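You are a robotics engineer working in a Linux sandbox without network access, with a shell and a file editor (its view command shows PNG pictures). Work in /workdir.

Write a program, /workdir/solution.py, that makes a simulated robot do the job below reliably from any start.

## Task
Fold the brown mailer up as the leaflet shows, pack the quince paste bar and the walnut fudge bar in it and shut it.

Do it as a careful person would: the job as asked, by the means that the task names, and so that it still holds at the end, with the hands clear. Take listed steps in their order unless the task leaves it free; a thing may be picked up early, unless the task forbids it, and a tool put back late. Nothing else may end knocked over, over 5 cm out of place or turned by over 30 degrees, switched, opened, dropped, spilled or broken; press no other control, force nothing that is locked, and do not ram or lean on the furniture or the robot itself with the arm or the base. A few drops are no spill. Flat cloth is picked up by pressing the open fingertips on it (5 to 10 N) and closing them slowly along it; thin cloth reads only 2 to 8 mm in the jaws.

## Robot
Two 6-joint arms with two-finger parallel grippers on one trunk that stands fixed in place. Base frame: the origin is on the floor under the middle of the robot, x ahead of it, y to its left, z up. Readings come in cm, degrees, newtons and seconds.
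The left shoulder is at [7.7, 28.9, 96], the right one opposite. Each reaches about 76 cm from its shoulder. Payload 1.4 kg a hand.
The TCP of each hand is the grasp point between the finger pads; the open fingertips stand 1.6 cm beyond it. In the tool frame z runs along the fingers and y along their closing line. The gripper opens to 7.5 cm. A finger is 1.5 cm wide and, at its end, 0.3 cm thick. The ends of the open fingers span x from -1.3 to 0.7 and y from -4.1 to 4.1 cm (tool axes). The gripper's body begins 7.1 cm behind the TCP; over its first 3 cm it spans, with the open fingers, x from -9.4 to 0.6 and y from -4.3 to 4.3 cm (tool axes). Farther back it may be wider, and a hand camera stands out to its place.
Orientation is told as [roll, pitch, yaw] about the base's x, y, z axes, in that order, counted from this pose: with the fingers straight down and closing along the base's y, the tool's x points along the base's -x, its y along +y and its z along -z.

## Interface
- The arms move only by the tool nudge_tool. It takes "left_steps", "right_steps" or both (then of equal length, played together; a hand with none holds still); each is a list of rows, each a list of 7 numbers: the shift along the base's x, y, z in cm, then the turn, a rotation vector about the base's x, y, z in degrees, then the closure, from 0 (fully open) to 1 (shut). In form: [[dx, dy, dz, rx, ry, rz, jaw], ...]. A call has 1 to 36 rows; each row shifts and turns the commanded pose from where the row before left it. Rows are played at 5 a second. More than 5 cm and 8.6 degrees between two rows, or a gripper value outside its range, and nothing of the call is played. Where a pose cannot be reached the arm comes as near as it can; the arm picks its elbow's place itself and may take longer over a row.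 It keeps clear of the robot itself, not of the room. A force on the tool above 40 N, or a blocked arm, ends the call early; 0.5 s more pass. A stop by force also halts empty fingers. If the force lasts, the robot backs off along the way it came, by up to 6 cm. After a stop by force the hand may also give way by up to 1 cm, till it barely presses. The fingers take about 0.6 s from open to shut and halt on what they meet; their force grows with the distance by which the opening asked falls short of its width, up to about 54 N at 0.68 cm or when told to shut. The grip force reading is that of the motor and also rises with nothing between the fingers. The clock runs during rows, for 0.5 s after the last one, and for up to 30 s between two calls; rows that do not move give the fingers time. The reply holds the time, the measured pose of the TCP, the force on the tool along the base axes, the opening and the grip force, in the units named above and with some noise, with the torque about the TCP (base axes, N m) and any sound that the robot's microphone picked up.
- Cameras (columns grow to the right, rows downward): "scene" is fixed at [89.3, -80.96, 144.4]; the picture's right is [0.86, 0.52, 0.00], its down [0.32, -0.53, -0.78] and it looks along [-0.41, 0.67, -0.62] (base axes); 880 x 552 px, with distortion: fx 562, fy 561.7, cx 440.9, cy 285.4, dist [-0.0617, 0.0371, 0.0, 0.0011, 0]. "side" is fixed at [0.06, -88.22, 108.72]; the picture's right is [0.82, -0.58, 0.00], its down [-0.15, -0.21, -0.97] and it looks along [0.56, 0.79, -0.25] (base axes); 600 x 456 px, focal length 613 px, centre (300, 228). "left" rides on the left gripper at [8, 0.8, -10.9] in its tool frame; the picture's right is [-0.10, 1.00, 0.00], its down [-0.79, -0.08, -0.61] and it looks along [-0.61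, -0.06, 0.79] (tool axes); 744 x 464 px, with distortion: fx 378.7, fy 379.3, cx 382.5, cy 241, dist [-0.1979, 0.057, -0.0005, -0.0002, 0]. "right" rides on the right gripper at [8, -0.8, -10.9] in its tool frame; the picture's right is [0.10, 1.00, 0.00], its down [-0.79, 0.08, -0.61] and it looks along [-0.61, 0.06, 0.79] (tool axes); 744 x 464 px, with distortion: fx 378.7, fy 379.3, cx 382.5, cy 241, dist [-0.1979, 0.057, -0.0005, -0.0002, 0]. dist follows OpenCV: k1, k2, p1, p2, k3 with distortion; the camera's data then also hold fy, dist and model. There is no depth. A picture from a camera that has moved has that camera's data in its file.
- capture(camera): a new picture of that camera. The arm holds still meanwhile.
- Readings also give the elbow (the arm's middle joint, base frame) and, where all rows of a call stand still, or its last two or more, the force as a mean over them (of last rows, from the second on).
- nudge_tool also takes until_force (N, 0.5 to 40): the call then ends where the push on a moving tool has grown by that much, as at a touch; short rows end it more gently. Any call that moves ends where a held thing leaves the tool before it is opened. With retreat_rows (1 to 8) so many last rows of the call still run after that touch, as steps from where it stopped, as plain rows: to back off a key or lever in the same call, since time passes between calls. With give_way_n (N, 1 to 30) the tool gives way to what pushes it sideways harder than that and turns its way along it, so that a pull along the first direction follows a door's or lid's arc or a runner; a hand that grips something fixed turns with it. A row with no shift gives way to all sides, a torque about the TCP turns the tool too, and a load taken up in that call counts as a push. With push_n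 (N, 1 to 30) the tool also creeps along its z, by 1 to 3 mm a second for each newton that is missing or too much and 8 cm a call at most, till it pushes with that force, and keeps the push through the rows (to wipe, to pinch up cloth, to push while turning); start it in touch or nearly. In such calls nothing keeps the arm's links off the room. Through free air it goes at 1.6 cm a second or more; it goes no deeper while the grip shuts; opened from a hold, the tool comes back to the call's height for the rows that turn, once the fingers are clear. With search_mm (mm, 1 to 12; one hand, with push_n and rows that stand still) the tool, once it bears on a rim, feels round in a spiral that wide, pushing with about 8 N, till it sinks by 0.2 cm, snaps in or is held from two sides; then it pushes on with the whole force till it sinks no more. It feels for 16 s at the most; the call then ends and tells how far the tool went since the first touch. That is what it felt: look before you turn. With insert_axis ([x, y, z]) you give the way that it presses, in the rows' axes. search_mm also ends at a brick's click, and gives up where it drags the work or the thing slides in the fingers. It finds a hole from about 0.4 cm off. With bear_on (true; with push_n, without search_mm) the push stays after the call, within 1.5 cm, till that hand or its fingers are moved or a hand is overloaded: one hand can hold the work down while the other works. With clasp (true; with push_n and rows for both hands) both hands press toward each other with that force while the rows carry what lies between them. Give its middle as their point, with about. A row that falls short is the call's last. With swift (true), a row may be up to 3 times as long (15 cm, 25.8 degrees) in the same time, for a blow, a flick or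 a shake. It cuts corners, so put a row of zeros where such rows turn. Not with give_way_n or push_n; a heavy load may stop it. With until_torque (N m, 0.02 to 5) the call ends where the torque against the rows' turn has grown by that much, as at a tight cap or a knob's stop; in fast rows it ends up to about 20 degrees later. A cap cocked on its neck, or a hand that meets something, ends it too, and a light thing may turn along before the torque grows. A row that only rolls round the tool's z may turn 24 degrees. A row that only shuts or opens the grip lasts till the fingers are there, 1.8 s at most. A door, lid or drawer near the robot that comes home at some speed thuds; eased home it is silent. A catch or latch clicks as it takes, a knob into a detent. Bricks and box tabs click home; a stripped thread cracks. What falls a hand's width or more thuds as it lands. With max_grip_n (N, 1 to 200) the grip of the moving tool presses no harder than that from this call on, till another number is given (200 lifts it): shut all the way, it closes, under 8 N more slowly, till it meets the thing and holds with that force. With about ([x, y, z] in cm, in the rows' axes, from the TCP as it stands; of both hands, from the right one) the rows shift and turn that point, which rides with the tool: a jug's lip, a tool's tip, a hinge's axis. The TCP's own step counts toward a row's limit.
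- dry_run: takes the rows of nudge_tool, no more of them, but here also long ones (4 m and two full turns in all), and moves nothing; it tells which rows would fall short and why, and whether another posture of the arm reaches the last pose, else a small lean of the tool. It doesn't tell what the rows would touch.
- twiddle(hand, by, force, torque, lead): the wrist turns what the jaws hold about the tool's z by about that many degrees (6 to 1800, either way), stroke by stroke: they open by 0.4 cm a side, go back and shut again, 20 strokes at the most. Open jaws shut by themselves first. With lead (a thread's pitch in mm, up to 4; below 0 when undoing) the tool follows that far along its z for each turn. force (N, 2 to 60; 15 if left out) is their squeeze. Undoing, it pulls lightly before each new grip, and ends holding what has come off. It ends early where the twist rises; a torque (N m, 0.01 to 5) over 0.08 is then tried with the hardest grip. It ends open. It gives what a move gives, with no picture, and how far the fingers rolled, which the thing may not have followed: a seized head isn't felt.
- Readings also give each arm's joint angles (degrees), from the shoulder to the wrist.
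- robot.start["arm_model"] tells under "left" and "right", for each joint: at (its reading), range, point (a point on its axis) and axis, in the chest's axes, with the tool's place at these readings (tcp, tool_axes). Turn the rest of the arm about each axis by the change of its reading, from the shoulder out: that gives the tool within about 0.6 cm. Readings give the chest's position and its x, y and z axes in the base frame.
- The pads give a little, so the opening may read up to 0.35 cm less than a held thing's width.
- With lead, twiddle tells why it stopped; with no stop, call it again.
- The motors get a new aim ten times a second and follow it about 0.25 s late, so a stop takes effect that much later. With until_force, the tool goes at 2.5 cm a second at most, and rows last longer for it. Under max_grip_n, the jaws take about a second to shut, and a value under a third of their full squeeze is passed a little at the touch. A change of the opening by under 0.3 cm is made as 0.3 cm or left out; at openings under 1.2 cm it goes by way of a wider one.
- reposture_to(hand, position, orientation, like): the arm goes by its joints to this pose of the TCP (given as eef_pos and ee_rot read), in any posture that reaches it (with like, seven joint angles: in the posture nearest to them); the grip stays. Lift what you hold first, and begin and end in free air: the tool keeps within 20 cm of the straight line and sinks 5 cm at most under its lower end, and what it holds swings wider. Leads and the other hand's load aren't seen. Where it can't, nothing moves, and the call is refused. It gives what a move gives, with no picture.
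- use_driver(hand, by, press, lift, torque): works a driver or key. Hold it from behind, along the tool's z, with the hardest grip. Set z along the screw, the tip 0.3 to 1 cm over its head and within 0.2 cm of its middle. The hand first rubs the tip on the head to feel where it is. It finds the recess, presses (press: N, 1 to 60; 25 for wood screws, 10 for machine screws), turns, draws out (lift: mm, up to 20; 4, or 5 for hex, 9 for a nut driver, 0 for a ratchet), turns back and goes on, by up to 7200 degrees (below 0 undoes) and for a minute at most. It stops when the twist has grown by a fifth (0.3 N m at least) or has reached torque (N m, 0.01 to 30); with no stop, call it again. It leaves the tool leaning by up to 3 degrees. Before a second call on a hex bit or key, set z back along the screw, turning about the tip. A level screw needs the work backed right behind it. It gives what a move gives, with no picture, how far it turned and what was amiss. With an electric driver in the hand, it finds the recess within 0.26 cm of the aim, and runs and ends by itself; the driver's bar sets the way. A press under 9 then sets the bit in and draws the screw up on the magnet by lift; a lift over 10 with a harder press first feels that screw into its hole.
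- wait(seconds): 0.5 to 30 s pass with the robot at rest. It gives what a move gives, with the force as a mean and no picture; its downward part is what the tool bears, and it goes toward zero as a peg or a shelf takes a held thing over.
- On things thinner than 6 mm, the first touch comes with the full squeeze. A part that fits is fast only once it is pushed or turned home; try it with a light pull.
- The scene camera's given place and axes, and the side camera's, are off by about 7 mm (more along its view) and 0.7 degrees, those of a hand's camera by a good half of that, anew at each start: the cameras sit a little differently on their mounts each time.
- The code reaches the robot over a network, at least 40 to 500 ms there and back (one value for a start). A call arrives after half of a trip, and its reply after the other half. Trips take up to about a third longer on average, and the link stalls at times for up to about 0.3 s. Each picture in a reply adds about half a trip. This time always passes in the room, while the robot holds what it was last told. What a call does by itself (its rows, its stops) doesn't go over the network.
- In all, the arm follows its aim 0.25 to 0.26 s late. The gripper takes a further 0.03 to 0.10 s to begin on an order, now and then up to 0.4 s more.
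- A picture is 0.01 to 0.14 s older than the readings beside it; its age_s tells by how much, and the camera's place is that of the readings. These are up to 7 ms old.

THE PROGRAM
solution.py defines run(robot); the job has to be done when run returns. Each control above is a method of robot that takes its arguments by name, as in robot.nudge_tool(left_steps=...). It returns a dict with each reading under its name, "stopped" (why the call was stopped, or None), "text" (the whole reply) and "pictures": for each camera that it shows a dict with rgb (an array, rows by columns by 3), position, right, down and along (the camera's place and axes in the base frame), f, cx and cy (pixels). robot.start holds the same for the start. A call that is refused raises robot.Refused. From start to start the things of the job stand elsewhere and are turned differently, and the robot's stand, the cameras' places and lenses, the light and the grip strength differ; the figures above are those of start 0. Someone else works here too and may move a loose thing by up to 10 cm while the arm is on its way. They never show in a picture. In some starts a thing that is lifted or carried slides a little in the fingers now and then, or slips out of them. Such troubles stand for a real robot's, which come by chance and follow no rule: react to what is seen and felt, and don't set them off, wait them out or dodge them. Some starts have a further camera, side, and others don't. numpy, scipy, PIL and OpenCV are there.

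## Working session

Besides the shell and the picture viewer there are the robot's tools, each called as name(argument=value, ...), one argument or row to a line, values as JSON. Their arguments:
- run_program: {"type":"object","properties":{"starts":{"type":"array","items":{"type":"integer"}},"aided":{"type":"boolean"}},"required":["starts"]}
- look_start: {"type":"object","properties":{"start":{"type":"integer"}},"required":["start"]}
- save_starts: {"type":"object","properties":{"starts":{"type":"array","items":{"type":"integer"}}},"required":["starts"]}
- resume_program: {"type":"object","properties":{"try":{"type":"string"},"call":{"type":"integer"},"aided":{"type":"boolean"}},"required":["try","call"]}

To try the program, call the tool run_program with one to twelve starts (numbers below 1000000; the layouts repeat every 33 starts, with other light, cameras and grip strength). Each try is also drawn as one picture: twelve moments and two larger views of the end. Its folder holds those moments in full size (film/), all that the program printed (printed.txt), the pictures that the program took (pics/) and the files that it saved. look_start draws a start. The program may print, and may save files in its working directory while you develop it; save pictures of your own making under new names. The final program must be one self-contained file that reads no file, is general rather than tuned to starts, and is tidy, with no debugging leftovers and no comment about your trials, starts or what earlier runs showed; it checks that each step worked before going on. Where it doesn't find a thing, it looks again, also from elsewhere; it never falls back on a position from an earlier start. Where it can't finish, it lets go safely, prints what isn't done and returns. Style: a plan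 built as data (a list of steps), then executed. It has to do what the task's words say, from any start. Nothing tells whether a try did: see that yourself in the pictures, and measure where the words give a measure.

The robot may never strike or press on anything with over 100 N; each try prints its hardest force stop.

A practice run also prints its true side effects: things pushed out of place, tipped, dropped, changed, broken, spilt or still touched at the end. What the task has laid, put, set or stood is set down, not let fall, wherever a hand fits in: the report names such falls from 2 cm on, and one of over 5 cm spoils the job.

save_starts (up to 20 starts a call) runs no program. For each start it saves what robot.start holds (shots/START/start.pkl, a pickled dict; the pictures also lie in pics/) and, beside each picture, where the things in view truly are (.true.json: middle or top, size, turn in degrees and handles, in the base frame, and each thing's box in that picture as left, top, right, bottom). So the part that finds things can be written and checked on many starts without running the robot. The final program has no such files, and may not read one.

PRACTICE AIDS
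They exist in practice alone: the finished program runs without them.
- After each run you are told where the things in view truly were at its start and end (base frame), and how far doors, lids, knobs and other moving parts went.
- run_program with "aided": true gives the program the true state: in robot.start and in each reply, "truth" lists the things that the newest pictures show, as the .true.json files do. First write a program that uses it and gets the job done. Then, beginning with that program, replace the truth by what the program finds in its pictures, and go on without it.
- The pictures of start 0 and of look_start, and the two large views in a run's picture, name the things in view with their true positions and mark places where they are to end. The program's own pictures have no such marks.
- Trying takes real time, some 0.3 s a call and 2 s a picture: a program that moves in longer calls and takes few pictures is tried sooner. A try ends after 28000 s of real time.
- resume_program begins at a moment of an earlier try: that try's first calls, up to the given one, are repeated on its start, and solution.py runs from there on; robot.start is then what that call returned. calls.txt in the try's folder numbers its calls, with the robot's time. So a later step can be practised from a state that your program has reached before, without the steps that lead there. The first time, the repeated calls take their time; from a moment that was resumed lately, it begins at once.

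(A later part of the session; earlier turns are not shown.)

run_program(
  starts=[122,119,131,114,118,120,121,126,130,102,104,115],
  aided=true,
)

```text
start 122: the program ran to its end; ended at 1124 s after 555 calls; force stops 0; side effects: none; picture: runs/082_start122/film.png
truly, at the start (base frame, cm): brown mailer middle [45.1, -1.4, 74.1], turned -159.0 degrees; quince paste bar middle [36.0, 18.9, 74.9], turned 92.0 degrees; brown mailer inside top [45.3, -1.8, 74.3], turned -159.0 degrees; walnut fudge bar middle [45.2, -35.8, 74.8], turned -97.0 degrees; brown mailer right inner wall middle [27.3, -8.3, 74.1], turned to -0.0 degrees (shut 90.0, open 0.0); brown mailer right wall top middle [30.4, -7.1, 74.1], turned to -0.0 degrees (shut 90.0, open 0.0); brown mailer right back ear middle [37.5, -13.6, 74.1], turned to 0.0 degrees (shut 90.0, open 0.0); brown mailer right outer wall middle [33.6, -5.9, 74.1], turned to -0.0 degrees (shut 90.0, open 0.0); brown mailer right lid wing middle [41.7, -21.3, 74.1], turned to 0.0 degrees (shut 90.0, open 0.0); brown mailer right front ear middle [31.3, 2.4, 74.1], turned to -0.0 degrees (shut 90.0, open 0.0); brown mailer back wall middle [48.3, -9.5, 74.1], turned to -0.0 degrees (shut 90.0, open 0.0); brown mailer lid middle [51.4, -17.5, 74.1], turned to -0.0 degrees (shut 90.0, open 0.0); brown mailer front wall middle [42.0, 6.7, 74.1], turned to 0.0 degrees (shut 90.0, open 0.0); brown mailer tuck flap middle [54.3, -25.1, 74.1], turned to -0.0 degrees (shut 90.0, open 0.0); brown mailer left back ear middle [58.9, -5.2, 74.1], turned to 0.0 degrees (shut 90.0, open 0.0); brown mailer left lid wing middle [61.1, -13.8, 74.1], turned to 0.0 degrees (shut 90.0, open 0.0)
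truly, at the end (base frame, cm): brown mailer middle [40.8, -0.6, 74.1], turned -96.0 degrees; quince paste bar middle [41.3, -0.8, 75.2], turned 85.0 degrees; brown mailer inside top [41.2, -0.6, 74.3], turned -96.0 degrees; walnut fudge bar middle [40.8, -0.4, 77.0], turned 87.0 degrees; brown mailer right wall top middle [39.9, -9.5, 80.2], turned to 93.1 degrees (shut 90.0, open 0.0); brown mailer left wall top middle [41.7, 8.4, 80.2], turned to 92.9 degrees (shut 90.0, open 0.0); brown mailer right front ear middle [36.8, -9.2, 77.1], turned to 89.5 degrees (shut 90.0, open 0.0); brown mailer right outer wall middle [39.9, -9.9, 77.2], turned to 89.6 degrees (shut 90.0, open 0.0); brown mailer right lid wing middle [40.1, -8.8, 77.8], turned to 89.0 degrees (shut 90.0, open 0.0); brown mailer left front ear middle [38.5, 8.7, 77.1], turned to 89.5 degrees (shut 90.0, open 0.0); brown mailer right inner wall middle [40.0, -9.2, 77.2], turned to 86.2 degrees (shut 90.0, open 0.0); brown mailer left outer wall middle [41.7, 8.8, 77.2], turned to 89.6 degrees (shut 90.0, open 0.0); brown mailer left lid wing middle [41.7, 7.6, 77.8], turned to 89.3 degrees (shut 90.0, open 0.0); brown mailer right back ear middle [43.0, -9.8, 77.0], turned to 89.5 degrees (shut 90.0, open 0.0); brown mailer left inner wall middle [41.7, 8.0, 77.2], turned to 86.4 degrees (shut 90.0, open 0.0); brown mailer left back ear middle [44.8, 8.1, 77.0], turned to 89.5 degrees (shut 90.0, open 0.0)
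truly, parts that move: brown mailer right inner wall turns from 90 (shut) to 0 (open) degrees: -0 at the start, -0 to 107.7 on the way, 86.2 at the end; brown mailer right wall top turns from 90 (shut) to 0 (open) degrees: -0 at the start, -0.8 to 99.1 on the way, 93.1 at the end; brown mailer right back ear turns from 90 (shut) to 0 (open) degrees: 0 at the start, -51.8 to 152.2 on the way, 89.5 at the end; brown mailer right outer wall turns from 90 (shut) to 0 (open) degrees: -0 at the start, -0 to 90.4 on the way, 89.6 at the end; brown mailer right lid wing turns from 90 (shut) to 0 (open) degrees: 0 at the start, 0 to 150.6 on the way, 89 at the end; brown mailer right front ear turns from 90 (shut) to 0 (open) degrees: -0 at the start, -27.8 to 155.1 on the way, 89.5 at the end; brown mailer back wall turns from 90 (shut) to 0 (open) degrees: -0 at the start, -0 to 154.4 on the way, 91.1 at the end; brown mailer lid turns from 90 (shut) to 0 (open) degrees: -0 at the start, -27.8 to 91.3 on the way, 91.3 at the end
pack the quince paste bar: the quince paste bar is not where it was seen
pack the quince paste bar: the quince paste bar is not where it was seen
The mailer is folded, packed and shut.
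END 18.1 call 555 t1123 cpu42 pics 133 M(40.8,-0.6,74.1 y-96 t0) err(-0.0 0.1 0.3) Ltop=90/93 Lin=90/86 Rtop=89/93 Rin=90/86
tries 7.2 12.2 12.3

start 119: the program ran to its end; ended at 1061 s after 519 calls; force stops 0; side effects: none; picture: runs/082_start119/film.png
truly, at the start (base frame, cm): brown mailer middle [44.4, -11.8, 74.1], turned -80.0 degrees; quince paste bar middle [57.6, 23.2, 74.9], turned -168.0 degrees; brown mailer inside top [44.8, -11.7, 74.3], turned -80.0 degrees; walnut fudge bar middle [43.7, -44.4, 74.8], turned 152.0 degrees; neck gasket middle [42.6, -76.0, 74.3], turned -90.0 degrees; neck collar middle [42.6, -85.0, 74.4], turned -90.0 degrees; brown mailer right inner wall middle [47.8, -30.6, 74.1], turned to 0.0 degrees (shut 90.0, open 0.0); brown mailer right front ear middle [38.1, -24.6, 74.1], turned to -0.0 degrees (shut 90.0, open 0.0); riser tube middle [62.6, -76.0, 83.6], turned -90.0 degrees; brown mailer right wall top middle [47.2, -27.3, 74.1], turned to 0.0 degrees (shut 90.0, open 0.0); brown mailer left inner wall middle [41.0, 7.0, 74.1], turned to 0.0 degrees (shut 90.0, open 0.0); brown mailer right outer wall middle [46.6, -24.0, 74.1], turned to -0.0 degrees (shut 90.0, open 0.0); draining block middle [62.6, -76.0, 75.9], turned -90.0 degrees
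truly, at the end (base frame, cm): brown mailer middle [41.1, -0.9, 74.1], turned -96.0 degrees; quince paste bar middle [41.3, -0.4, 75.2], turned 84.0 degrees; brown mailer inside top [41.5, -0.9, 74.3], turned -96.0 degrees; walnut fudge bar middle [40.8, -1.5, 77.0], turned -94.0 degrees; brown mailer right wall top middle [40.1, -9.9, 80.2], turned to 93.0 degrees (shut 90.0, open 0.0); brown mailer left wall top middle [42.1, 8.1, 80.2], turned to 93.4 degrees (shut 90.0, open 0.0); brown mailer right front ear middle [37.0, -9.5, 77.1], turned to 89.5 degrees (shut 90.0, open 0.0); brown mailer right outer wall middle [40.1, -10.2, 77.2], turned to 89.6 degrees (shut 90.0, open 0.0); brown mailer right lid wing middle [40.3, -9.1, 77.8], turned to 90.0 degrees (shut 90.0, open 0.0); brown mailer left front ear middle [38.9, 8.4, 77.1], turned to 89.5 degrees (shut 90.0, open 0.0); brown mailer right inner wall middle [40.2, -9.5, 77.2], turned to 86.3 degrees (shut 90.0, open 0.0); brown mailer left outer wall middle [42.1, 8.4, 77.2], turned to 89.6 degrees (shut 90.0, open 0.0); brown mailer right back ear middle [43.2, -10.2, 77.0], turned to 89.5 degrees (shut 90.0, open 0.0); brown mailer left lid wing middle [42.1, 7.3, 77.8], turned to 89.4 degrees (shut 90.0, open 0.0); brown mailer left inner wall middle [42.1, 7.7, 77.2], turned to 85.9 degrees (shut 90.0, open 0.0); brown mailer left back ear middle [45.2, 7.7, 77.0], turned to 89.5 degrees (shut 90.0, open 0.0)
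truly, parts that move: brown mailer right inner wall turns from 90 (shut) to 0 (open) degrees: 0 at the start, 0 to 111.4 on the way, 86.3 at the end; brown mailer right front ear turns from 90 (shut) to 0 (open) degrees: -0 at the start, -18.8 to 152.5 on the way, 89.5 at the end; brown mailer right wall top turns from 90 (shut) to 0 (open) degrees: 0 at the start, 0 to 97.8 on the way, 93 at the end; brown mailer left inner wall turns from 90 (shut) to 0 (open) degrees: 0 at the start, 0 to 106.3 on the way, 85.9 at the end; brown mailer right outer wall turns from 90 (shut) to 0 (open) degrees: -0 at the start, -0 to 90.5 on the way, 89.6 at the end; brown mailer front wall turns from 90 (shut) to 0 (open) degrees: 0 at the start, 0 to 144.8 on the way, 89.3 at the end; brown mailer right back ear turns from 90 (shut) to 0 (open) degrees: 0 at the start, -27.8 to 152.8 on the way, 89.5 at the end; brown mailer left wall top turns from 90 (shut) to 0 (open) degrees: 0 at the start, 0 to 99.4 on the way, 93.4 at the end
The mailer is folded, packed and shut.
END 18.1 call 519 t1060 cpu39 pics 115 M(41.1,-0.9,74.1 y-96 t0) err(0.1 0.5 -0.0) Ltop=90/93 Lin=90/86 Rtop=90/93 Rin=90/86
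tries 3.2 7.2

start 131: the program ran to its end; ended at 838 s after 446 calls; force stops 0; side effects: none; picture: runs/082_start131/film.png
truly, at the start (base frame, cm): brown mailer middle [40.1, -8.1, 74.1], turned -126.0 degrees; quince paste bar middle [44.4, 33.7, 74.9], turned -155.0 degrees; brown mailer inside top [40.4, -8.3, 74.3], turned -126.0 degrees; walnut fudge bar middle [43.7, -36.1, 74.8], turned -166.0 degrees; brown mailer right outer wall middle [32.8, -18.1, 74.1], turned to -0.0 degrees (shut 90.0, open 0.0); brown mailer right wall top middle [30.8, -20.8, 74.1], turned to 0.0 degrees (shut 90.0, open 0.0); brown mailer right back ear middle [40.2, -22.4, 74.1], turned to 0.0 degrees (shut 90.0, open 0.0); brown mailer right inner wall middle [28.8, -23.5, 74.1], turned to 0.0 degrees (shut 90.0, open 0.0); brown mailer left front ear middle [40.0, 6.2, 74.1], turned to -0.0 degrees (shut 90.0, open 0.0); brown mailer right front ear middle [26.4, -12.3, 74.1], turned to -0.0 degrees (shut 90.0, open 0.0); brown mailer front wall middle [33.1, -2.9, 74.1], turned to 0.0 degrees (shut 90.0, open 0.0); brown mailer back wall middle [47.1, -13.3, 74.1], turned to -0.0 degrees (shut 90.0, open 0.0); brown mailer right lid wing middle [47.9, -26.8, 74.1], turned to 0.0 degrees (shut 90.0, open 0.0); brown mailer left outer wall middle [47.5, 1.9, 74.1], turned to -0.0 degrees (shut 90.0, open 0.0); brown mailer left wall top middle [49.5, 4.6, 74.1], turned to 0.0 degrees (shut 90.0, open 0.0); brown mailer lid middle [54.0, -18.3, 74.1], turned to -0.0 degrees (shut 90.0, open 0.0)
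truly, at the end (base frame, cm): brown mailer middle [39.6, -2.1, 74.1], turned -86.0 degrees; quince paste bar middle [39.8, -1.9, 75.2], turned 93.0 degrees; brown mailer inside top [40.0, -2.1, 74.3], turned -86.0 degrees; walnut fudge bar middle [42.6, -41.8, 74.8], turned -180.0 degrees; brown mailer left lid wing middle [44.8, 8.7, 85.8], turned to -0.1 degrees (shut 90.0, open 0.0); brown mailer right lid wing middle [46.3, -12.1, 85.8], turned to -1.4 degrees (shut 90.0, open 0.0); brown mailer left wall top middle [39.0, 6.9, 80.2], turned to 93.2 degrees (shut 90.0, open 0.0); brown mailer right wall top middle [40.3, -11.1, 80.2], turned to 93.0 degrees (shut 90.0, open 0.0); brown mailer tuck flap middle [45.1, -1.7, 93.8], turned to 15.2 degrees (shut 90.0, open 0.0); brown mailer left front ear middle [35.8, 6.7, 77.1], turned to 89.5 degrees (shut 90.0, open 0.0); brown mailer right front ear middle [37.1, -11.3, 77.1], turned to 89.5 degrees (shut 90.0, open 0.0); brown mailer left outer wall middle [39.0, 7.3, 77.2], turned to 89.6 degrees (shut 90.0, open 0.0); brown mailer left inner wall middle [39.0, 6.5, 77.2], turned to 86.1 degrees (shut 90.0, open 0.0); brown mailer right outer wall middle [40.3, -11.4, 77.2], turned to 89.6 degrees (shut 90.0, open 0.0); brown mailer right inner wall middle [40.2, -10.7, 77.2], turned to 86.3 degrees (shut 90.0, open 0.0); brown mailer left back ear middle [42.2, 7.1, 77.1], turned to 89.5 degrees (shut 90.0, open 0.0)
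truly, parts that move: brown mailer right outer wall turns from 90 (shut) to 0 (open) degrees: -0 at the start, -0 to 90.4 on the way, 89.6 at the end; brown mailer right wall top turns from 90 (shut) to 0 (open) degrees: 0 at the start, -1.5 to 98.1 on the way, 93 at the end; brown mailer right back ear turns from 90 (shut) to 0 (open) degrees: 0 at the start, -21.9 to 144 on the way, 89.5 at the end; brown mailer right inner wall turns from 90 (shut) to 0 (open) degrees: 0 at the start, 0 to 111.4 on the way, 86.3 at the end; brown mailer left front ear turns from 90 (shut) to 0 (open) degrees: -0 at the start, -27.8 to 151.8 on the way, 89.5 at the end; brown mailer right front ear turns from 90 (shut) to 0 (open) degrees: -0 at the start, -27.8 to 154 on the way, 89.5 at the end; brown mailer front wall turns from 90 (shut) to 0 (open) degrees: 0 at the start, 0 to 148.3 on the way, 89 at the end; brown mailer back wall turns from 90 (shut) to 0 (open) degrees: -0 at the start, -0 to 145.7 on the way, 89.4 at the end
pack the walnut fudge bar: the walnut fudge bar had to be drawn nearer first
pack the walnut fudge bar: the walnut fudge bar had to be drawn nearer first
pack the walnut fudge bar: the walnut fudge bar had to be drawn nearer first
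pack the walnut fudge bar: the walnut fudge bar had to be drawn nearer first
Not done: pack the walnut fudge bar; fold the left wing; fold the right wing; fold the tuck flap; tip the lid forward; shut the lid
END 13.4 call 446 t837 cpu34 pics 100 M(39.6,-2.1,74.1 y-86 t0) err(0.1 0.1 -0.1) Ltop=89/93 Lin=90/86 Rtop=90/93 Rin=90/86
tries 7.2 13.2 13.3 13.4

start 114: the program ran to its end; ended at 860 s after 448 calls; force stops 0; side effects: none; picture: runs/082_start114/film.png
truly, at the start (base frame, cm): brown mailer middle [35.8, -0.2, 74.1], turned -100.0 degrees; quince paste bar middle [37.5, 28.1, 74.9], turned 172.0 degrees; brown mailer inside top [36.2, -0.3, 74.3], turned -100.0 degrees; walnut fudge bar middle [40.2, -38.2, 74.8], turned 62.0 degrees; brown mailer right inner wall middle [32.3, -19.0, 74.1], turned to 0.0 degrees (shut 90.0, open 0.0); brown mailer left front ear middle [29.5, 12.6, 74.1], turned to -0.0 degrees (shut 90.0, open 0.0); brown mailer right wall top middle [32.9, -15.8, 74.1], turned to 0.0 degrees (shut 90.0, open 0.0); brown mailer left outer wall middle [38.1, 12.0, 74.1], turned to -0.0 degrees (shut 90.0, open 0.0); brown mailer right outer wall middle [33.6, -12.4, 74.1], turned to -0.0 degrees (shut 90.0, open 0.0); brown mailer left wall top middle [38.7, 15.3, 74.1], turned to 0.0 degrees (shut 90.0, open 0.0); brown mailer front wall middle [27.3, 1.3, 74.1], turned to 0.0 degrees (shut 90.0, open 0.0); brown mailer right back ear middle [42.1, -13.1, 74.1], turned to 0.0 degrees (shut 90.0, open 0.0); brown mailer left inner wall middle [39.3, 18.6, 74.1], turned to 0.0 degrees (shut 90.0, open 0.0); brown mailer right front ear middle [25.3, -10.0, 74.1], turned to -0.0 degrees (shut 90.0, open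 0.0); brown mailer left back ear middle [46.3, 9.5, 74.1], turned to 0.0 degrees (shut 90.0, open 0.0); brown mailer back wall middle [44.4, -1.8, 74.1], turned to -0.0 degrees (shut 90.0, open 0.0)
truly, at the end (base frame, cm): brown mailer middle [44.2, 3.4, 74.1], turned -89.0 degrees; quince paste bar middle [42.7, 41.6, 74.9], turned -180.0 degrees; brown mailer inside top [44.6, 3.4, 74.3], turned -89.0 degrees; walnut fudge bar middle [43.1, -41.7, 74.8], turned 0.0 degrees; brown mailer left lid wing middle [51.2, 14.0, 85.7], turned to 0.0 degrees (shut 90.0, open 0.0); brown mailer left front ear middle [40.5, 12.6, 77.3], turned to 84.2 degrees (shut 90.0, open 0.0); brown mailer right wall top middle [44.5, -9.8, 79.3], turned to 32.4 degrees (shut 90.0, open 0.0); brown mailer right inner wall middle [44.4, -7.0, 80.6], turned to 75.9 degrees (shut 90.0, open 0.0); brown mailer tuck flap middle [52.5, 3.6, 93.7], turned to 14.6 degrees (shut 90.0, open 0.0); brown mailer left inner wall middle [43.7, 22.5, 74.2], turned to 0.0 degrees (shut 90.0, open 0.0); brown mailer left wall top middle [43.8, 19.2, 74.2], turned to -0.0 degrees (shut 90.0, open 0.0); brown mailer left back ear middle [47.4, 12.9, 77.3], turned to 80.5 degrees (shut 90.0, open 0.0); brown mailer left outer wall middle [43.9, 15.8, 74.2], turned to 0.2 degrees (shut 90.0, open 0.0); brown mailer right lid wing middle [51.7, -6.9, 85.7], turned to 1.2 degrees (shut 90.0, open 0.0); brown mailer right front ear middle [41.0, -5.9, 77.3], turned to 85.9 degrees (shut 90.0, open 0.0); brown mailer front wall middle [38.3, 3.2, 77.2], turned to 85.0 degrees (shut 90.0, open 0.0)
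truly, parts that move: brown mailer right inner wall turns from 90 (shut) to 0 (open) degrees: 0 at the start, 0 to 132.7 on the way, 75.9 at the end; brown mailer left front ear turns from 90 (shut) to 0 (open) degrees: -0 at the start, -13.4 to 155.2 on the way, 84.2 at the end; brown mailer right wall top turns from 90 (shut) to 0 (open) degrees: 0 at the start, -0.3 to 60.9 on the way, 32.4 at the end; brown mailer left outer wall turns from 90 (shut) to 0 (open) degrees: -0 at the start, -0 to 1.8 on the way, 0.2 at the end; brown mailer right outer wall turns from 90 (shut) to 0 (open) degrees: -0 at the start, -0 to 91.6 on the way, 51.5 at the end; brown mailer left wall top turns from 90 (shut) to 0 (open) degrees: 0 at the start, 0 to 0.1 on the way, -0 at the end; brown mailer front wall turns from 90 (shut) to 0 (open) degrees: 0 at the start, 0 to 142.8 on the way, 85 at the end; brown mailer right back ear turns from 90 (shut) to 0 (open) degrees: 0 at the start, -34.7 to 148.8 on the way, 86.2 at the end
fold and lock the right side wall: the right side wall does not close
fold and lock the right side wall: the right hand has strayed from its way
fold and lock the right side wall: the right hand has strayed from its way
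Not done: fold and lock the right side wall; fold and lock the left side wall; pack the quince paste bar; pack the walnut fudge bar; fold the left wing; fold the right wing; fold the tuck flap; tip the lid forward; shut the lid
END 10.4 call 448 t860 cpu32 pics 84 M(44.2,3.4,74.1 y-89 t0) err(-0.4 -0.3 0.6) fwall=82/85 Lfear=90/84 Rfear=80/86 Rbear=79/86 Rtop=53/32 Rin=54/76
tries 7.2 10.2 10.3 10.4

start 118: the program ran to its end; ended at 1311 s after 560 calls; force stops 0; side effects: none; picture: runs/082_start118/film.png
truly, at the start (base frame, cm): brown mailer middle [47.5, -9.0, 74.1], turned -59.0 degrees; quince paste bar middle [59.9, 19.4, 74.9], turned -102.0 degrees; brown mailer inside top [47.9, -8.7, 74.3], turned -59.0 degrees; walnut fudge bar middle [52.1, -47.0, 74.8], turned 1.0 degrees; brown mailer front wall middle [40.1, -13.5, 74.1], turned to 0.0 degrees (shut 90.0, open 0.0); brown mailer right front ear middle [46.2, -23.2, 74.1], turned to -0.0 degrees (shut 90.0, open 0.0); brown mailer left front ear middle [34.3, -3.6, 74.1], turned to -0.0 degrees (shut 90.0, open 0.0); brown mailer right outer wall middle [54.0, -19.6, 74.1], turned to -0.0 degrees (shut 90.0, open 0.0); brown mailer right wall top middle [55.7, -22.4, 74.1], turned to 0.0 degrees (shut 90.0, open 0.0); brown mailer left outer wall middle [41.1, 1.6, 74.1], turned to -0.0 degrees (shut 90.0, open 0.0); brown mailer right inner wall middle [57.5, -25.3, 74.1], turned to 0.0 degrees (shut 90.0, open 0.0); brown mailer left wall top middle [39.3, 4.5, 74.1], turned to 0.0 degrees (shut 90.0, open 0.0); brown mailer back wall middle [55.0, -4.4, 74.1], turned to -0.0 degrees (shut 90.0, open 0.0); brown mailer right back ear middle [60.8, -14.3, 74.1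], turned to 0.0 degrees (shut 90.0, open 0.0); brown mailer left inner wall middle [37.6, 7.4, 74.1], turned to 0.0 degrees (shut 90.0, open 0.0); brown mailer left back ear middle [48.9, 5.3, 74.1], turned to 0.0 degrees (shut 90.0, open 0.0)
truly, at the end (base frame, cm): brown mailer middle [39.8, 0.3, 74.1], turned -84.0 degrees; quince paste bar middle [40.1, -0.2, 75.2], turned 93.0 degrees; brown mailer inside top [40.2, 0.3, 74.3], turned -84.0 degrees; walnut fudge bar middle [39.7, -0.1, 77.0], turned 95.0 degrees; brown mailer left wall top middle [38.9, 9.3, 80.2], turned to 92.9 degrees (shut 90.0, open 0.0); brown mailer right wall top middle [40.7, -8.7, 80.2], turned to 93.2 degrees (shut 90.0, open 0.0); brown mailer left front ear middle [35.7, 8.9, 77.1], turned to 89.5 degrees (shut 90.0, open 0.0); brown mailer left outer wall middle [38.8, 9.6, 77.2], turned to 89.6 degrees (shut 90.0, open 0.0); brown mailer right front ear middle [37.6, -9.0, 77.1], turned to 89.5 degrees (shut 90.0, open 0.0); brown mailer left lid wing middle [39.0, 8.5, 77.8], turned to 89.0 degrees (shut 90.0, open 0.0); brown mailer left inner wall middle [38.9, 8.9, 77.2], turned to 86.4 degrees (shut 90.0, open 0.0); brown mailer right outer wall middle [40.8, -9.0, 77.2], turned to 89.6 degrees (shut 90.0, open 0.0); brown mailer right lid wing middle [40.7, -7.9, 77.8], turned to 89.0 degrees (shut 90.0, open 0.0); brown mailer right inner wall middle [40.7, -8.3, 77.2], turned to 86.1 degrees (shut 90.0, open 0.0); brown mailer left back ear middle [41.9, 9.6, 77.0], turned to 89.5 degrees (shut 90.0, open 0.0); brown mailer right back ear middle [43.8, -8.4, 77.0], turned to 89.5 degrees (shut 90.0, open 0.0)
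truly, parts that move: brown mailer front wall turns from 90 (shut) to 0 (open) degrees: 0 at the start, 0 to 146.5 on the way, 89.3 at the end; brown mailer right front ear turns from 90 (shut) to 0 (open) degrees: -0 at the start, -23.2 to 163.1 on the way, 89.5 at the end; brown mailer left front ear turns from 90 (shut) to 0 (open) degrees: -0 at the start, -23.2 to 153.8 on the way, 89.5 at the end; brown mailer right outer wall turns from 90 (shut) to 0 (open) degrees: -0 at the start, -0 to 90.4 on the way, 89.6 at the end; brown mailer right wall top turns from 90 (shut) to 0 (open) degrees: 0 at the start, -1.6 to 99.3 on the way, 93.2 at the end; brown mailer left outer wall turns from 90 (shut) to 0 (open) degrees: -0 at the start, -0 to 90.4 on the way, 89.6 at the end; brown mailer right inner wall turns from 90 (shut) to 0 (open) degrees: 0 at the start, 0 to 110 on the way, 86.1 at the end; brown mailer left wall top turns from 90 (shut) to 0 (open) degrees: 0 at the start, 0 to 98.7 on the way, 92.9 at the end
clear the quince paste bar out of the way: the quince paste bar had to be drawn nearer first
lay the blank crosswise: the right hand has strayed from its way
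The mailer is folded, packed and shut.
END 18.1 call 560 t1308 cpu41 pics 127 M(39.8,0.3,74.1 y-84 t0) err(0.2 0.0 -0.0) Ltop=90/93 Lin=90/86 Rtop=90/93 Rin=90/86
tries 1.2 3.2 3.3 3.4 7.2

start 120: the program ran to its end; ended at 1015 s after 491 calls; force stops 0; side effects: none; picture: runs/082_start120/film.png
truly, at the start (base frame, cm): brown mailer middle [44.3, -10.6, 74.1], turned 165.0 degrees; quince paste bar middle [34.5, 28.1, 74.9], turned -61.0 degrees; brown mailer inside top [44.2, -11.0, 74.3], turned 165.0 degrees; walnut fudge bar middle [41.3, -46.0, 74.8], turned -61.0 degrees; brown mailer right front ear middle [35.4, 0.6, 74.1], turned to -0.0 degrees (shut 90.0, open 0.0); brown mailer right wall top middle [29.1, -6.5, 74.1], turned to -0.0 degrees (shut 90.0, open 0.0); brown mailer right inner wall middle [25.9, -5.7, 74.1], turned to 0.0 degrees (shut 90.0, open 0.0); brown mailer right outer wall middle [32.4, -7.4, 74.1], turned to -0.0 degrees (shut 90.0, open 0.0); brown mailer front wall middle [46.6, -2.2, 74.1], turned to 0.0 degrees (shut 90.0, open 0.0); brown mailer right back ear middle [31.0, -15.9, 74.1], turned to 0.0 degrees (shut 90.0, open 0.0); brown mailer back wall middle [42.1, -19.0, 74.1], turned to -0.0 degrees (shut 90.0, open 0.0); brown mailer tuck flap middle [37.8, -35.2, 74.1], turned to -0.0 degrees (shut 90.0, open 0.0); brown mailer left front ear middle [57.6, -5.3, 74.1], turned to -0.0 degrees (shut 90.0, open 0.0); brown mailer left outer wall middle [56.3, -13.8, 74.1], turned to -0.0 degrees (shut 90.0, open 0.0); brown mailer right lid wing middle [29.8, -24.6, 74.1], turned to 0.0 degrees (shut 90.0, open 0.0); brown mailer lid middle [39.9, -27.3, 74.1], turned to -0.0 degrees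 (shut 90.0, open 0.0)
truly, at the end (base frame, cm): brown mailer middle [39.7, 0.1, 74.1], turned -97.0 degrees; quince paste bar middle [40.1, 0.3, 75.2], turned -96.0 degrees; brown mailer inside top [40.1, 0.1, 74.3], turned -97.0 degrees; walnut fudge bar middle [39.4, 0.9, 77.0], turned 85.0 degrees; brown mailer right wall top middle [38.6, -8.8, 80.2], turned to 93.2 degrees (shut 90.0, open 0.0); brown mailer left wall top middle [40.7, 9.1, 80.2], turned to 93.0 degrees (shut 90.0, open 0.0); brown mailer right front ear middle [35.4, -8.4, 77.1], turned to 89.5 degrees (shut 90.0, open 0.0); brown mailer left front ear middle [37.6, 9.4, 77.1], turned to 89.5 degrees (shut 90.0, open 0.0); brown mailer right outer wall middle [38.5, -9.2, 77.2], turned to 89.6 degrees (shut 90.0, open 0.0); brown mailer right lid wing middle [38.8, -8.1, 77.8], turned to 89.3 degrees (shut 90.0, open 0.0); brown mailer right inner wall middle [38.6, -8.5, 77.2], turned to 86.2 degrees (shut 90.0, open 0.0); brown mailer left outer wall middle [40.8, 9.4, 77.2], turned to 89.6 degrees (shut 90.0, open 0.0); brown mailer left lid wing middle [40.7, 8.3, 77.8], turned to 89.0 degrees (shut 90.0, open 0.0); brown mailer left inner wall middle [40.7, 8.7, 77.2], turned to 86.3 degrees (shut 90.0, open 0.0); brown mailer left back ear middle [43.8, 8.7, 77.0], turned to 89.5 degrees (shut 90.0, open 0.0); brown mailer lid middle [39.7, 0.1, 80.0], turned to 91.5 degrees (shut 90.0, open 0.0)
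truly, parts that move: brown mailer right front ear turns from 90 (shut) to 0 (open) degrees: -0 at the start, -31.2 to 155 on the way, 89.5 at the end; brown mailer right wall top turns from 90 (shut) to 0 (open) degrees: -0 at the start, -1.4 to 99.1 on the way, 93.2 at the end; brown mailer right inner wall turns from 90 (shut) to 0 (open) degrees: 0 at the start, 0 to 110 on the way, 86.2 at the end; brown mailer right outer wall turns from 90 (shut) to 0 (open) degrees: -0 at the start, -0 to 90.4 on the way, 89.6 at the end; brown mailer front wall turns from 90 (shut) to 0 (open) degrees: 0 at the start, 0 to 149.4 on the way, 89.3 at the end; brown mailer right back ear turns from 90 (shut) to 0 (open) degrees: 0 at the start, -38.1 to 150.3 on the way, 89.5 at the end; brown mailer back wall turns from 90 (shut) to 0 (open) degrees: -0 at the start, -0 to 150.9 on the way, 90.9 at the end; brown mailer tuck flap turns from 90 (shut) to 0 (open) degrees: -0 at the start, -0 to 119 on the way, 88.1 at the end
The mailer is folded, packed and shut.
END 18.1 call 491 t1014 cpu37 pics 106 M(39.7,0.1,74.1 y-97 t0) err(0.6 -0.2 -0.2) Ltop=90/93 Lin=90/86 Rtop=90/93 Rin=90/86
tries 7.2

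start 121: the program ran to its end; ended at 1105 s after 517 calls; force stops 0; side effects: none; picture: runs/082_start121/film.png
truly, at the start (base frame, cm): brown mailer middle [42.1, -17.7, 74.1], turned 6.0 degrees; quince paste bar middle [35.1, 20.1, 74.9], turned -131.0 degrees; brown mailer inside top [42.0, -17.3, 74.3], turned 6.0 degrees; walnut fudge bar middle [43.0, -50.0, 74.8], turned -104.0 degrees; brown mailer left lid wing middle [30.0, -1.5, 74.1], turned to 0.0 degrees (shut 90.0, open 0.0); brown mailer left back ear middle [29.8, -10.3, 74.1], turned to 0.0 degrees (shut 90.0, open 0.0); brown mailer lid middle [40.4, -0.5, 74.1], turned to -0.0 degrees (shut 90.0, open 0.0); brown mailer tuck flap middle [39.6, 7.6, 74.1], turned to -0.0 degrees (shut 90.0, open 0.0); brown mailer back wall middle [41.2, -9.0, 74.1], turned to -0.0 degrees (shut 90.0, open 0.0); brown mailer left outer wall middle [29.7, -18.9, 74.1], turned to -0.0 degrees (shut 90.0, open 0.0); brown mailer left wall top middle [26.4, -19.2, 74.1], turned to -0.0 degrees (shut 90.0, open 0.0); brown mailer left inner wall middle [23.1, -19.6, 74.1], turned to -0.0 degrees (shut 90.0, open 0.0); brown mailer right lid wing middle [50.8, 0.5, 74.1], turned to 0.0 degrees (shut 90.0, open 0.0); brown mailer right back ear middle [52.7, -8.1, 74.1], turned to 0.0 degrees (shut 90.0, open 0.0); brown mailer left front ear middle [31.5, -27.3, 74.1], turned to -0.0 degrees (shut 90.0, open 0.0); brown mailer front wall middle [42.9, -26.3, 74.1], turned to 0.0 degrees (shut 90.0, open 0.0)
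truly, at the end (base frame, cm): brown mailer middle [40.1, 0.0, 74.1], turned -97.0 degrees; quince paste bar middle [40.4, 0.5, 75.2], turned 84.0 degrees; walnut fudge bar middle [40.0, 0.4, 77.0], turned 85.0 degrees; brown mailer right wall top middle [39.0, -9.0, 80.2], turned to 93.1 degrees (shut 90.0, open 0.0); brown mailer left wall top middle [41.1, 8.9, 80.2], turned to 93.2 degrees (shut 90.0, open 0.0); brown mailer right front ear middle [35.9, -8.6, 77.1], turned to 89.5 degrees (shut 90.0, open 0.0); brown mailer right outer wall middle [39.0, -9.3, 77.2], turned to 89.6 degrees (shut 90.0, open 0.0); brown mailer right lid wing middle [39.2, -8.2, 77.8], turned to 89.6 degrees (shut 90.0, open 0.0); brown mailer right inner wall middle [39.1, -8.6, 77.2], turned to 86.2 degrees (shut 90.0, open 0.0); brown mailer left front ear middle [37.9, 9.3, 77.1], turned to 89.5 degrees (shut 90.0, open 0.0); brown mailer right back ear middle [42.1, -9.3, 77.0], turned to 89.5 degrees (shut 90.0, open 0.0); brown mailer left outer wall middle [41.2, 9.3, 77.2], turned to 89.6 degrees (shut 90.0, open 0.0); brown mailer left lid wing middle [41.1, 8.1, 77.8], turned to 89.5 degrees (shut 90.0, open 0.0); brown mailer left inner wall middle [41.1, 8.5, 77.2], turned to 86.1 degrees (shut 90.0, open 0.0); brown mailer left back ear middle [44.2, 8.6, 77.0], turned to 89.5 degrees (shut 90.0, open 0.0); brown mailer lid middle [40.1, 0.0, 80.0], turned to 91.5 degrees (shut 90.0, open 0.0)
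truly, parts that move: brown mailer left lid wing turns from 90 (shut) to 0 (open) degrees: 0 at the start, -1.5 to 152.4 on the way, 89.5 at the end; brown mailer left back ear turns from 90 (shut) to 0 (open) degrees: 0 at the start, -33.7 to 148.3 on the way, 89.5 at the end; brown mailer lid turns from 90 (shut) to 0 (open) degrees: -0 at the start, -20.2 to 91.5 on the way, 91.5 at the end; brown mailer tuck flap turns from 90 (shut) to 0 (open) degrees: -0 at the start, -0 to 109 on the way, 88.1 at the end; brown mailer back wall turns from 90 (shut) to 0 (open) degrees: -0 at the start, -0 to 149.7 on the way, 90.9 at the end; brown mailer left outer wall turns from 90 (shut) to 0 (open) degrees: -0 at the start, -0 to 90.4 on the way, 89.6 at the end; brown mailer left wall top turns from 90 (shut) to 0 (open) degrees: -0 at the start, -1 to 99.4 on the way, 93.2 at the end; brown mailer left inner wall turns from 90 (shut) to 0 (open) degrees: -0 at the start, -0 to 105.5 on the way, 86.1 at the end
clear the quince paste bar out of the way: the quince paste bar is not in the jaws
The mailer is folded, packed and shut.
END 18.1 call 517 t1104 cpu39 pics 111 M(40.1,0.0,74.1 y-97 t0) err(-0.3 0.5 0.5) lid=86/92 Ltop=89/93 Lin=90/86 Rtop=90/93 Rin=90/86
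tries 1.2 7.2

start 126: the program ran to its end; ended at 1102 s after 531 calls; force stops 0; side effects: none; picture: runs/082_start126/film.png
truly, at the start (base frame, cm): brown mailer middle [53.0, -10.8, 74.1], turned 51.0 degrees; quince paste bar middle [45.3, 20.6, 74.9], turned -72.0 degrees; brown mailer inside top [52.6, -10.5, 74.3], turned 51.0 degrees; walnut fudge bar middle [49.8, -38.0, 74.8], turned -87.0 degrees; brown mailer tuck flap middle [33.1, 5.2, 74.1], turned to -0.0 degrees (shut 90.0, open 0.0); brown mailer lid middle [39.5, 0.1, 74.1], turned to -0.0 degrees (shut 90.0, open 0.0); brown mailer left lid wing middle [32.9, -8.0, 74.1], turned to 0.0 degrees (shut 90.0, open 0.0); brown mailer right lid wing middle [46.0, 8.2, 74.1], turned to 0.0 degrees (shut 90.0, open 0.0); brown mailer back wall middle [46.2, -5.3, 74.1], turned to -0.0 degrees (shut 90.0, open 0.0); brown mailer left back ear middle [39.1, -14.3, 74.1], turned to 0.0 degrees (shut 90.0, open 0.0); brown mailer right back ear middle [53.5, 3.6, 74.1], turned to 0.0 degrees (shut 90.0, open 0.0); brown mailer left outer wall middle [45.2, -20.4, 74.1], turned to -0.0 degrees (shut 90.0, open 0.0); brown mailer left inner wall middle [41.0, -25.6, 74.1], turned to 0.0 degrees (shut 90.0, open 0.0); brown mailer left wall top middle [43.1, -23.1, 74.1], turned to 0.0 degrees (shut 90.0, open 0.0); neck gasket middle [32.6, -81.0, 74.3], turned -90.0 degrees; brown mailer right outer wall middle [60.7, -1.1, 74.1], turned to -0.0 degrees (shut 90.0, open 0.0)
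truly, at the end (base frame, cm): brown mailer middle [39.4, 0.5, 74.1], turned -97.0 degrees; quince paste bar middle [39.8, 0.8, 75.2], turned -97.0 degrees; brown mailer inside top [39.8, 0.4, 74.3], turned -97.0 degrees; walnut fudge bar middle [39.3, 0.4, 77.0], turned 84.0 degrees; brown mailer right wall top middle [38.3, -8.5, 80.2], turned to 93.1 degrees (shut 90.0, open 0.0); brown mailer left wall top middle [40.6, 9.4, 80.2], turned to 93.1 degrees (shut 90.0, open 0.0); brown mailer right front ear middle [35.1, -8.1, 77.1], turned to 89.5 degrees (shut 90.0, open 0.0); brown mailer right outer wall middle [38.3, -8.8, 77.2], turned to 89.6 degrees (shut 90.0, open 0.0); brown mailer right lid wing middle [38.5, -7.7, 77.8], turned to 89.0 degrees (shut 90.0, open 0.0); brown mailer right inner wall middle [38.4, -8.1, 77.2], turned to 86.2 degrees (shut 90.0, open 0.0); brown mailer left front ear middle [37.4, 9.8, 77.1], turned to 89.5 degrees (shut 90.0, open 0.0); brown mailer right back ear middle [41.4, -8.9, 77.0], turned to 89.5 degrees (shut 90.0, open 0.0); brown mailer left outer wall middle [40.6, 9.7, 77.2], turned to 89.6 degrees (shut 90.0, open 0.0); brown mailer left lid wing middle [40.6, 8.6, 77.8], turned to 89.0 degrees (shut 90.0, open 0.0); brown mailer left inner wall middle [40.5, 9.0, 77.2], turned to 86.2 degrees (shut 90.0, open 0.0); brown mailer left back ear middle [43.7, 9.0, 77.0], turned to 89.5 degrees (shut 90.0, open 0.0)
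truly, parts that move: brown mailer tuck flap turns from 90 (shut) to 0 (open) degrees: -0 at the start, -0 to 111.2 on the way, 88.1 at the end; brown mailer lid turns from 90 (shut) to 0 (open) degrees: -0 at the start, -24.4 to 91.5 on the way, 91.5 at the end; brown mailer left lid wing turns from 90 (shut) to 0 (open) degrees: 0 at the start, -0.2 to 151.1 on the way, 89 at the end; brown mailer right lid wing turns from 90 (shut) to 0 (open) degrees: 0 at the start, 0 to 148.6 on the way, 89 at the end; brown mailer back wall turns from 90 (shut) to 0 (open) degrees: -0 at the start, -0.1 to 153.6 on the way, 90.9 at the end; brown mailer left back ear turns from 90 (shut) to 0 (open) degrees: 0 at the start, -49.7 to 153.9 on the way, 89.5 at the end; brown mailer right back ear turns from 90 (shut) to 0 (open) degrees: 0 at the start, -49.7 to 149.4 on the way, 89.5 at the end; brown mailer left outer wall turns from 90 (shut) to 0 (open) degrees: -0 at the start, -0.3 to 90.4 on the way, 89.6 at the end
lay the blank crosswise: the right hand has strayed from its way
The mailer is folded, packed and shut.
END 18.1 call 531 t1101 cpu39 pics 117 M(39.4,0.5,74.1 y-97 t0) err(0.5 -0.5 -0.8) Ltop=90/93 Lin=90/86 Rtop=89/93 Rin=90/86
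tries 3.2 7.2

start 130: the program ran to its end; ended at 1099 s after 502 calls; force stops 0; side effects: none; picture: runs/082_start130/film.png
truly, at the start (base frame, cm): brown mailer middle [47.2, -16.6, 74.1], turned 15.0 degrees; quince paste bar middle [63.0, 20.1, 74.9], turned 48.0 degrees; brown mailer inside top [47.1, -16.3, 74.3], turned 15.0 degrees; walnut fudge bar middle [40.5, -32.8, 74.8], turned -169.0 degrees; brown mailer left inner wall middle [28.7, -21.5, 74.1], turned to -0.0 degrees (shut 90.0, open 0.0); brown mailer left wall top middle [31.9, -20.7, 74.1], turned to -0.0 degrees (shut 90.0, open 0.0); brown mailer left outer wall middle [35.2, -19.8, 74.1], turned to -0.0 degrees (shut 90.0, open 0.0); brown mailer left front ear middle [38.2, -27.9, 74.1], turned to -0.0 degrees (shut 90.0, open 0.0); brown mailer left back ear middle [33.9, -11.3, 74.1], turned to 0.0 degrees (shut 90.0, open 0.0); brown mailer front wall middle [49.4, -25.0, 74.1], turned to 0.0 degrees (shut 90.0, open 0.0); brown mailer back wall middle [44.9, -8.2, 74.1], turned to -0.0 degrees (shut 90.0, open 0.0); brown mailer left lid wing middle [32.6, -2.6, 74.1], turned to 0.0 degrees (shut 90.0, open 0.0); brown mailer lid middle [42.7, 0.0, 74.1], turned to -0.0 degrees (shut 90.0, open 0.0); brown mailer right front ear middle [60.5, -22.0, 74.1], turned to -0.0 degrees (shut 90.0, open 0.0); brown mailer right outer wall middle [59.1, -13.5, 74.1], turned to -0.0 degrees (shut 90.0, open 0.0); brown mailer right back ear middle [56.1, -5.4, 74.1], turned to 0.0 degrees (shut 90.0, open 0.0)
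truly, at the end (base frame, cm): brown mailer middle [40.7, 0.7, 74.1], turned -97.0 degrees; quince paste bar middle [41.0, 1.3, 75.2], turned -96.0 degrees; brown mailer inside top [41.1, 0.6, 74.3], turned -97.0 degrees; walnut fudge bar middle [41.1, 0.7, 77.0], turned -95.0 degrees; brown mailer right wall top middle [39.6, -8.3, 80.2], turned to 92.9 degrees (shut 90.0, open 0.0); brown mailer left wall top middle [41.7, 9.6, 80.2], turned to 93.7 degrees (shut 90.0, open 0.0); brown mailer right front ear middle [36.5, -7.9, 77.1], turned to 89.5 degrees (shut 90.0, open 0.0); brown mailer right outer wall middle [39.6, -8.6, 77.2], turned to 89.6 degrees (shut 90.0, open 0.0); brown mailer right lid wing middle [39.8, -7.5, 77.8], turned to 90.0 degrees (shut 90.0, open 0.0); brown mailer right inner wall middle [39.7, -7.9, 77.2], turned to 86.5 degrees (shut 90.0, open 0.0); brown mailer left front ear middle [38.6, 10.0, 77.1], turned to 89.5 degrees (shut 90.0, open 0.0); brown mailer right back ear middle [42.7, -8.6, 77.0], turned to 89.5 degrees (shut 90.0, open 0.0); brown mailer left outer wall middle [41.8, 10.0, 77.2], turned to 89.6 degrees (shut 90.0, open 0.0); brown mailer left lid wing middle [41.7, 8.9, 77.8], turned to 89.0 degrees (shut 90.0, open 0.0); brown mailer left inner wall middle [41.7, 9.3, 77.2], turned to 85.6 degrees (shut 90.0, open 0.0); brown mailer left back ear middle [44.8, 9.3, 77.0], turned to 89.5 degrees (shut 90.0, open 0.0)
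truly, parts that move: brown mailer left inner wall turns from 90 (shut) to 0 (open) degrees: -0 at the start, -0.1 to 106.4 on the way, 85.6 at the end; brown mailer left wall top turns from 90 (shut) to 0 (open) degrees: -0 at the start, -0 to 99.6 on the way, 93.7 at the end; brown mailer left outer wall turns from 90 (shut) to 0 (open) degrees: -0 at the start, -0.3 to 90.4 on the way, 89.6 at the end; brown mailer left front ear turns from 90 (shut) to 0 (open) degrees: -0 at the start, -23.5 to 154.2 on the way, 89.5 at the end; brown mailer left back ear turns from 90 (shut) to 0 (open) degrees: 0 at the start, -41 to 152 on the way, 89.5 at the end; brown mailer front wall turns from 90 (shut) to 0 (open) degrees: 0 at the start, 0 to 146.6 on the way, 89.3 at the end; brown mailer back wall turns from 90 (shut) to 0 (open) degrees: -0 at the start, -0 to 151.6 on the way, 91 at the end; brown mailer left lid wing turns from 90 (shut) to 0 (open) degrees: 0 at the start, -0.2 to 152.3 on the way, 89 at the end
The mailer is folded, packed and shut.
END 18.1 call 502 t1098 cpu37 pics 108 M(40.7,0.7,74.1 y-97 t0) err(-0.3 -0.7 0.4) Ltop=89/94 Lin=90/86 Rtop=89/93
tries 7.2

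start 102: the program ran to its end; ended at 1044 s after 497 calls; force stops 0; side effects: none; picture: runs/082_start102/film.png
truly, at the start (base frame, cm): brown mailer middle [41.7, -12.3, 74.1], turned -119.0 degrees; quince paste bar middle [55.0, 19.3, 74.9], turned -84.0 degrees; brown mailer inside top [42.1, -12.4, 74.3], turned -119.0 degrees; walnut fudge bar middle [42.0, -39.2, 74.8], turned -17.0 degrees; brown mailer right outer wall middle [35.6, -23.1, 74.1], turned to -0.0 degrees (shut 90.0, open 0.0); brown mailer right wall top middle [34.0, -26.0, 74.1], turned to 0.0 degrees (shut 90.0, open 0.0); brown mailer right front ear middle [28.6, -18.1, 74.1], turned to -0.0 degrees (shut 90.0, open 0.0); brown mailer right inner wall middle [32.4, -28.9, 74.1], turned to 0.0 degrees (shut 90.0, open 0.0); brown mailer right back ear middle [43.6, -26.5, 74.1], turned to 0.0 degrees (shut 90.0, open 0.0); brown mailer front wall middle [34.2, -8.0, 74.1], turned to 0.0 degrees (shut 90.0, open 0.0); brown mailer back wall middle [49.3, -16.5, 74.1], turned to -0.0 degrees (shut 90.0, open 0.0); brown mailer right lid wing middle [51.7, -29.8, 74.1], turned to 0.0 degrees (shut 90.0, open 0.0); brown mailer lid middle [56.8, -20.7, 74.1], turned to -0.0 degrees (shut 90.0, open 0.0); brown mailer left front ear middle [39.9, 2.0, 74.1], turned to -0.0 degrees (shut 90.0, open 0.0); brown mailer left outer wall middle [47.8, -1.4, 74.1], turned to -0.0 degrees (shut 90.0, open 0.0); brown mailer left back ear middle [54.8, -6.4, 74.1], turned to 0.0 degrees (shut 90.0, open 0.0)
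truly, at the end (base frame, cm): brown mailer middle [40.1, -1.3, 74.1], turned -83.0 degrees; quince paste bar middle [40.7, -1.2, 75.2], turned -85.0 degrees; brown mailer inside top [40.5, -1.3, 74.3], turned -83.0 degrees; walnut fudge bar middle [39.9, -1.7, 77.0], turned 97.0 degrees; brown mailer left wall top middle [39.0, 7.6, 80.2], turned to 92.9 degrees (shut 90.0, open 0.0); brown mailer right wall top middle [41.3, -10.3, 80.2], turned to 93.1 degrees (shut 90.0, open 0.0); brown mailer left front ear middle [35.8, 7.2, 77.1], turned to 89.5 degrees (shut 90.0, open 0.0); brown mailer left outer wall middle [38.9, 8.0, 77.2], turned to 89.6 degrees (shut 90.0, open 0.0); brown mailer left lid wing middle [39.2, 6.8, 77.8], turned to 89.3 degrees (shut 90.0, open 0.0); brown mailer right front ear middle [38.1, -10.7, 77.1], turned to 89.5 degrees (shut 90.0, open 0.0); brown mailer left inner wall middle [39.0, 7.2, 77.2], turned to 86.4 degrees (shut 90.0, open 0.0); brown mailer right outer wall middle [41.3, -10.6, 77.2], turned to 89.6 degrees (shut 90.0, open 0.0); brown mailer left back ear middle [42.1, 8.0, 77.0], turned to 89.5 degrees (shut 90.0, open 0.0); brown mailer right lid wing middle [41.3, -9.5, 77.8], turned to 89.1 degrees (shut 90.0, open 0.0); brown mailer right inner wall middle [41.2, -9.9, 77.2], turned to 86.2 degrees (shut 90.0, open 0.0); brown mailer right back ear middle [44.4, -9.9, 77.0], turned to 89.5 degrees (shut 90.0, open 0.0)
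truly, parts that move: brown mailer right outer wall turns from 90 (shut) to 0 (open) degrees: -0 at the start, -0.1 to 90.5 on the way, 89.6 at the end; brown mailer right wall top turns from 90 (shut) to 0 (open) degrees: 0 at the start, 0 to 98.9 on the way, 93.1 at the end; brown mailer right front ear turns from 90 (shut) to 0 (open) degrees: -0 at the start, -30.8 to 156.8 on the way, 89.5 at the end; brown mailer right inner wall turns from 90 (shut) to 0 (open) degrees: 0 at the start, 0 to 105.8 on the way, 86.2 at the end; brown mailer right back ear turns from 90 (shut) to 0 (open) degrees: 0 at the start, -25.9 to 145.6 on the way, 89.5 at the end; brown mailer front wall turns from 90 (shut) to 0 (open) degrees: 0 at the start, 0 to 149.2 on the way, 89.3 at the end; brown mailer back wall turns from 90 (shut) to 0 (open) degrees: -0 at the start, -0 to 147.1 on the way, 91.1 at the end; brown mailer right lid wing turns from 90 (shut) to 0 (open) degrees: 0 at the start, -2.1 to 151.7 on the way, 89.1 at the end
The mailer is folded, packed and shut.
END 18.1 call 497 t1043 cpu37 pics 105 M(40.1,-1.3,74.1 y-83 t0) err(0.3 0.6 0.1) Ltop=90/93 Lin=90/86 Rtop=89/93 Rin=90/86
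tries 7.2

start 104: the program ran to its end; ended at 1095 s after 534 calls; force stops 0; side effects: none; picture: runs/082_start104/film.png
truly, at the start (base frame, cm): brown mailer middle [45.9, 18.8, 74.1], turned 122.0 degrees; quince paste bar middle [55.8, 47.2, 74.9], turned 38.0 degrees; brown mailer inside top [45.6, 18.6, 74.3], turned 122.0 degrees; walnut fudge bar middle [39.0, -16.9, 74.8], turned 27.0 degrees; brown mailer tuck flap middle [24.3, 5.4, 74.1], turned to -0.0 degrees (shut 90.0, open 0.0); brown mailer left lid wing middle [36.7, 0.8, 74.1], turned to 0.0 degrees (shut 90.0, open 0.0); brown mailer lid middle [31.2, 9.7, 74.1], turned to -0.0 degrees (shut 90.0, open 0.0); brown mailer left back ear middle [44.6, 4.5, 74.1], turned to 0.0 degrees (shut 90.0, open 0.0); brown mailer back wall middle [38.5, 14.2, 74.1], turned to -0.0 degrees (shut 90.0, open 0.0); brown mailer right lid wing middle [25.7, 18.6, 74.1], turned to 0.0 degrees (shut 90.0, open 0.0); brown mailer right back ear middle [32.6, 24.0, 74.1], turned to 0.0 degrees (shut 90.0, open 0.0); brown mailer left outer wall middle [52.4, 8.2, 74.1], turned to -0.0 degrees (shut 90.0, open 0.0); brown mailer left wall top middle [54.2, 5.3, 74.1], turned to 0.0 degrees (shut 90.0, open 0.0); brown mailer right inner wall middle [35.8, 35.0, 74.1], turned to 0.0 degrees (shut 90.0, open 0.0); brown mailer left inner wall middle [55.9, 2.5, 74.1], turned to 0.0 degrees (shut 90.0, open 0.0); brown mailer right wall top middle [37.6, 32.2, 74.1], turned to 0.0 degrees (shut 90.0, open 0.0)
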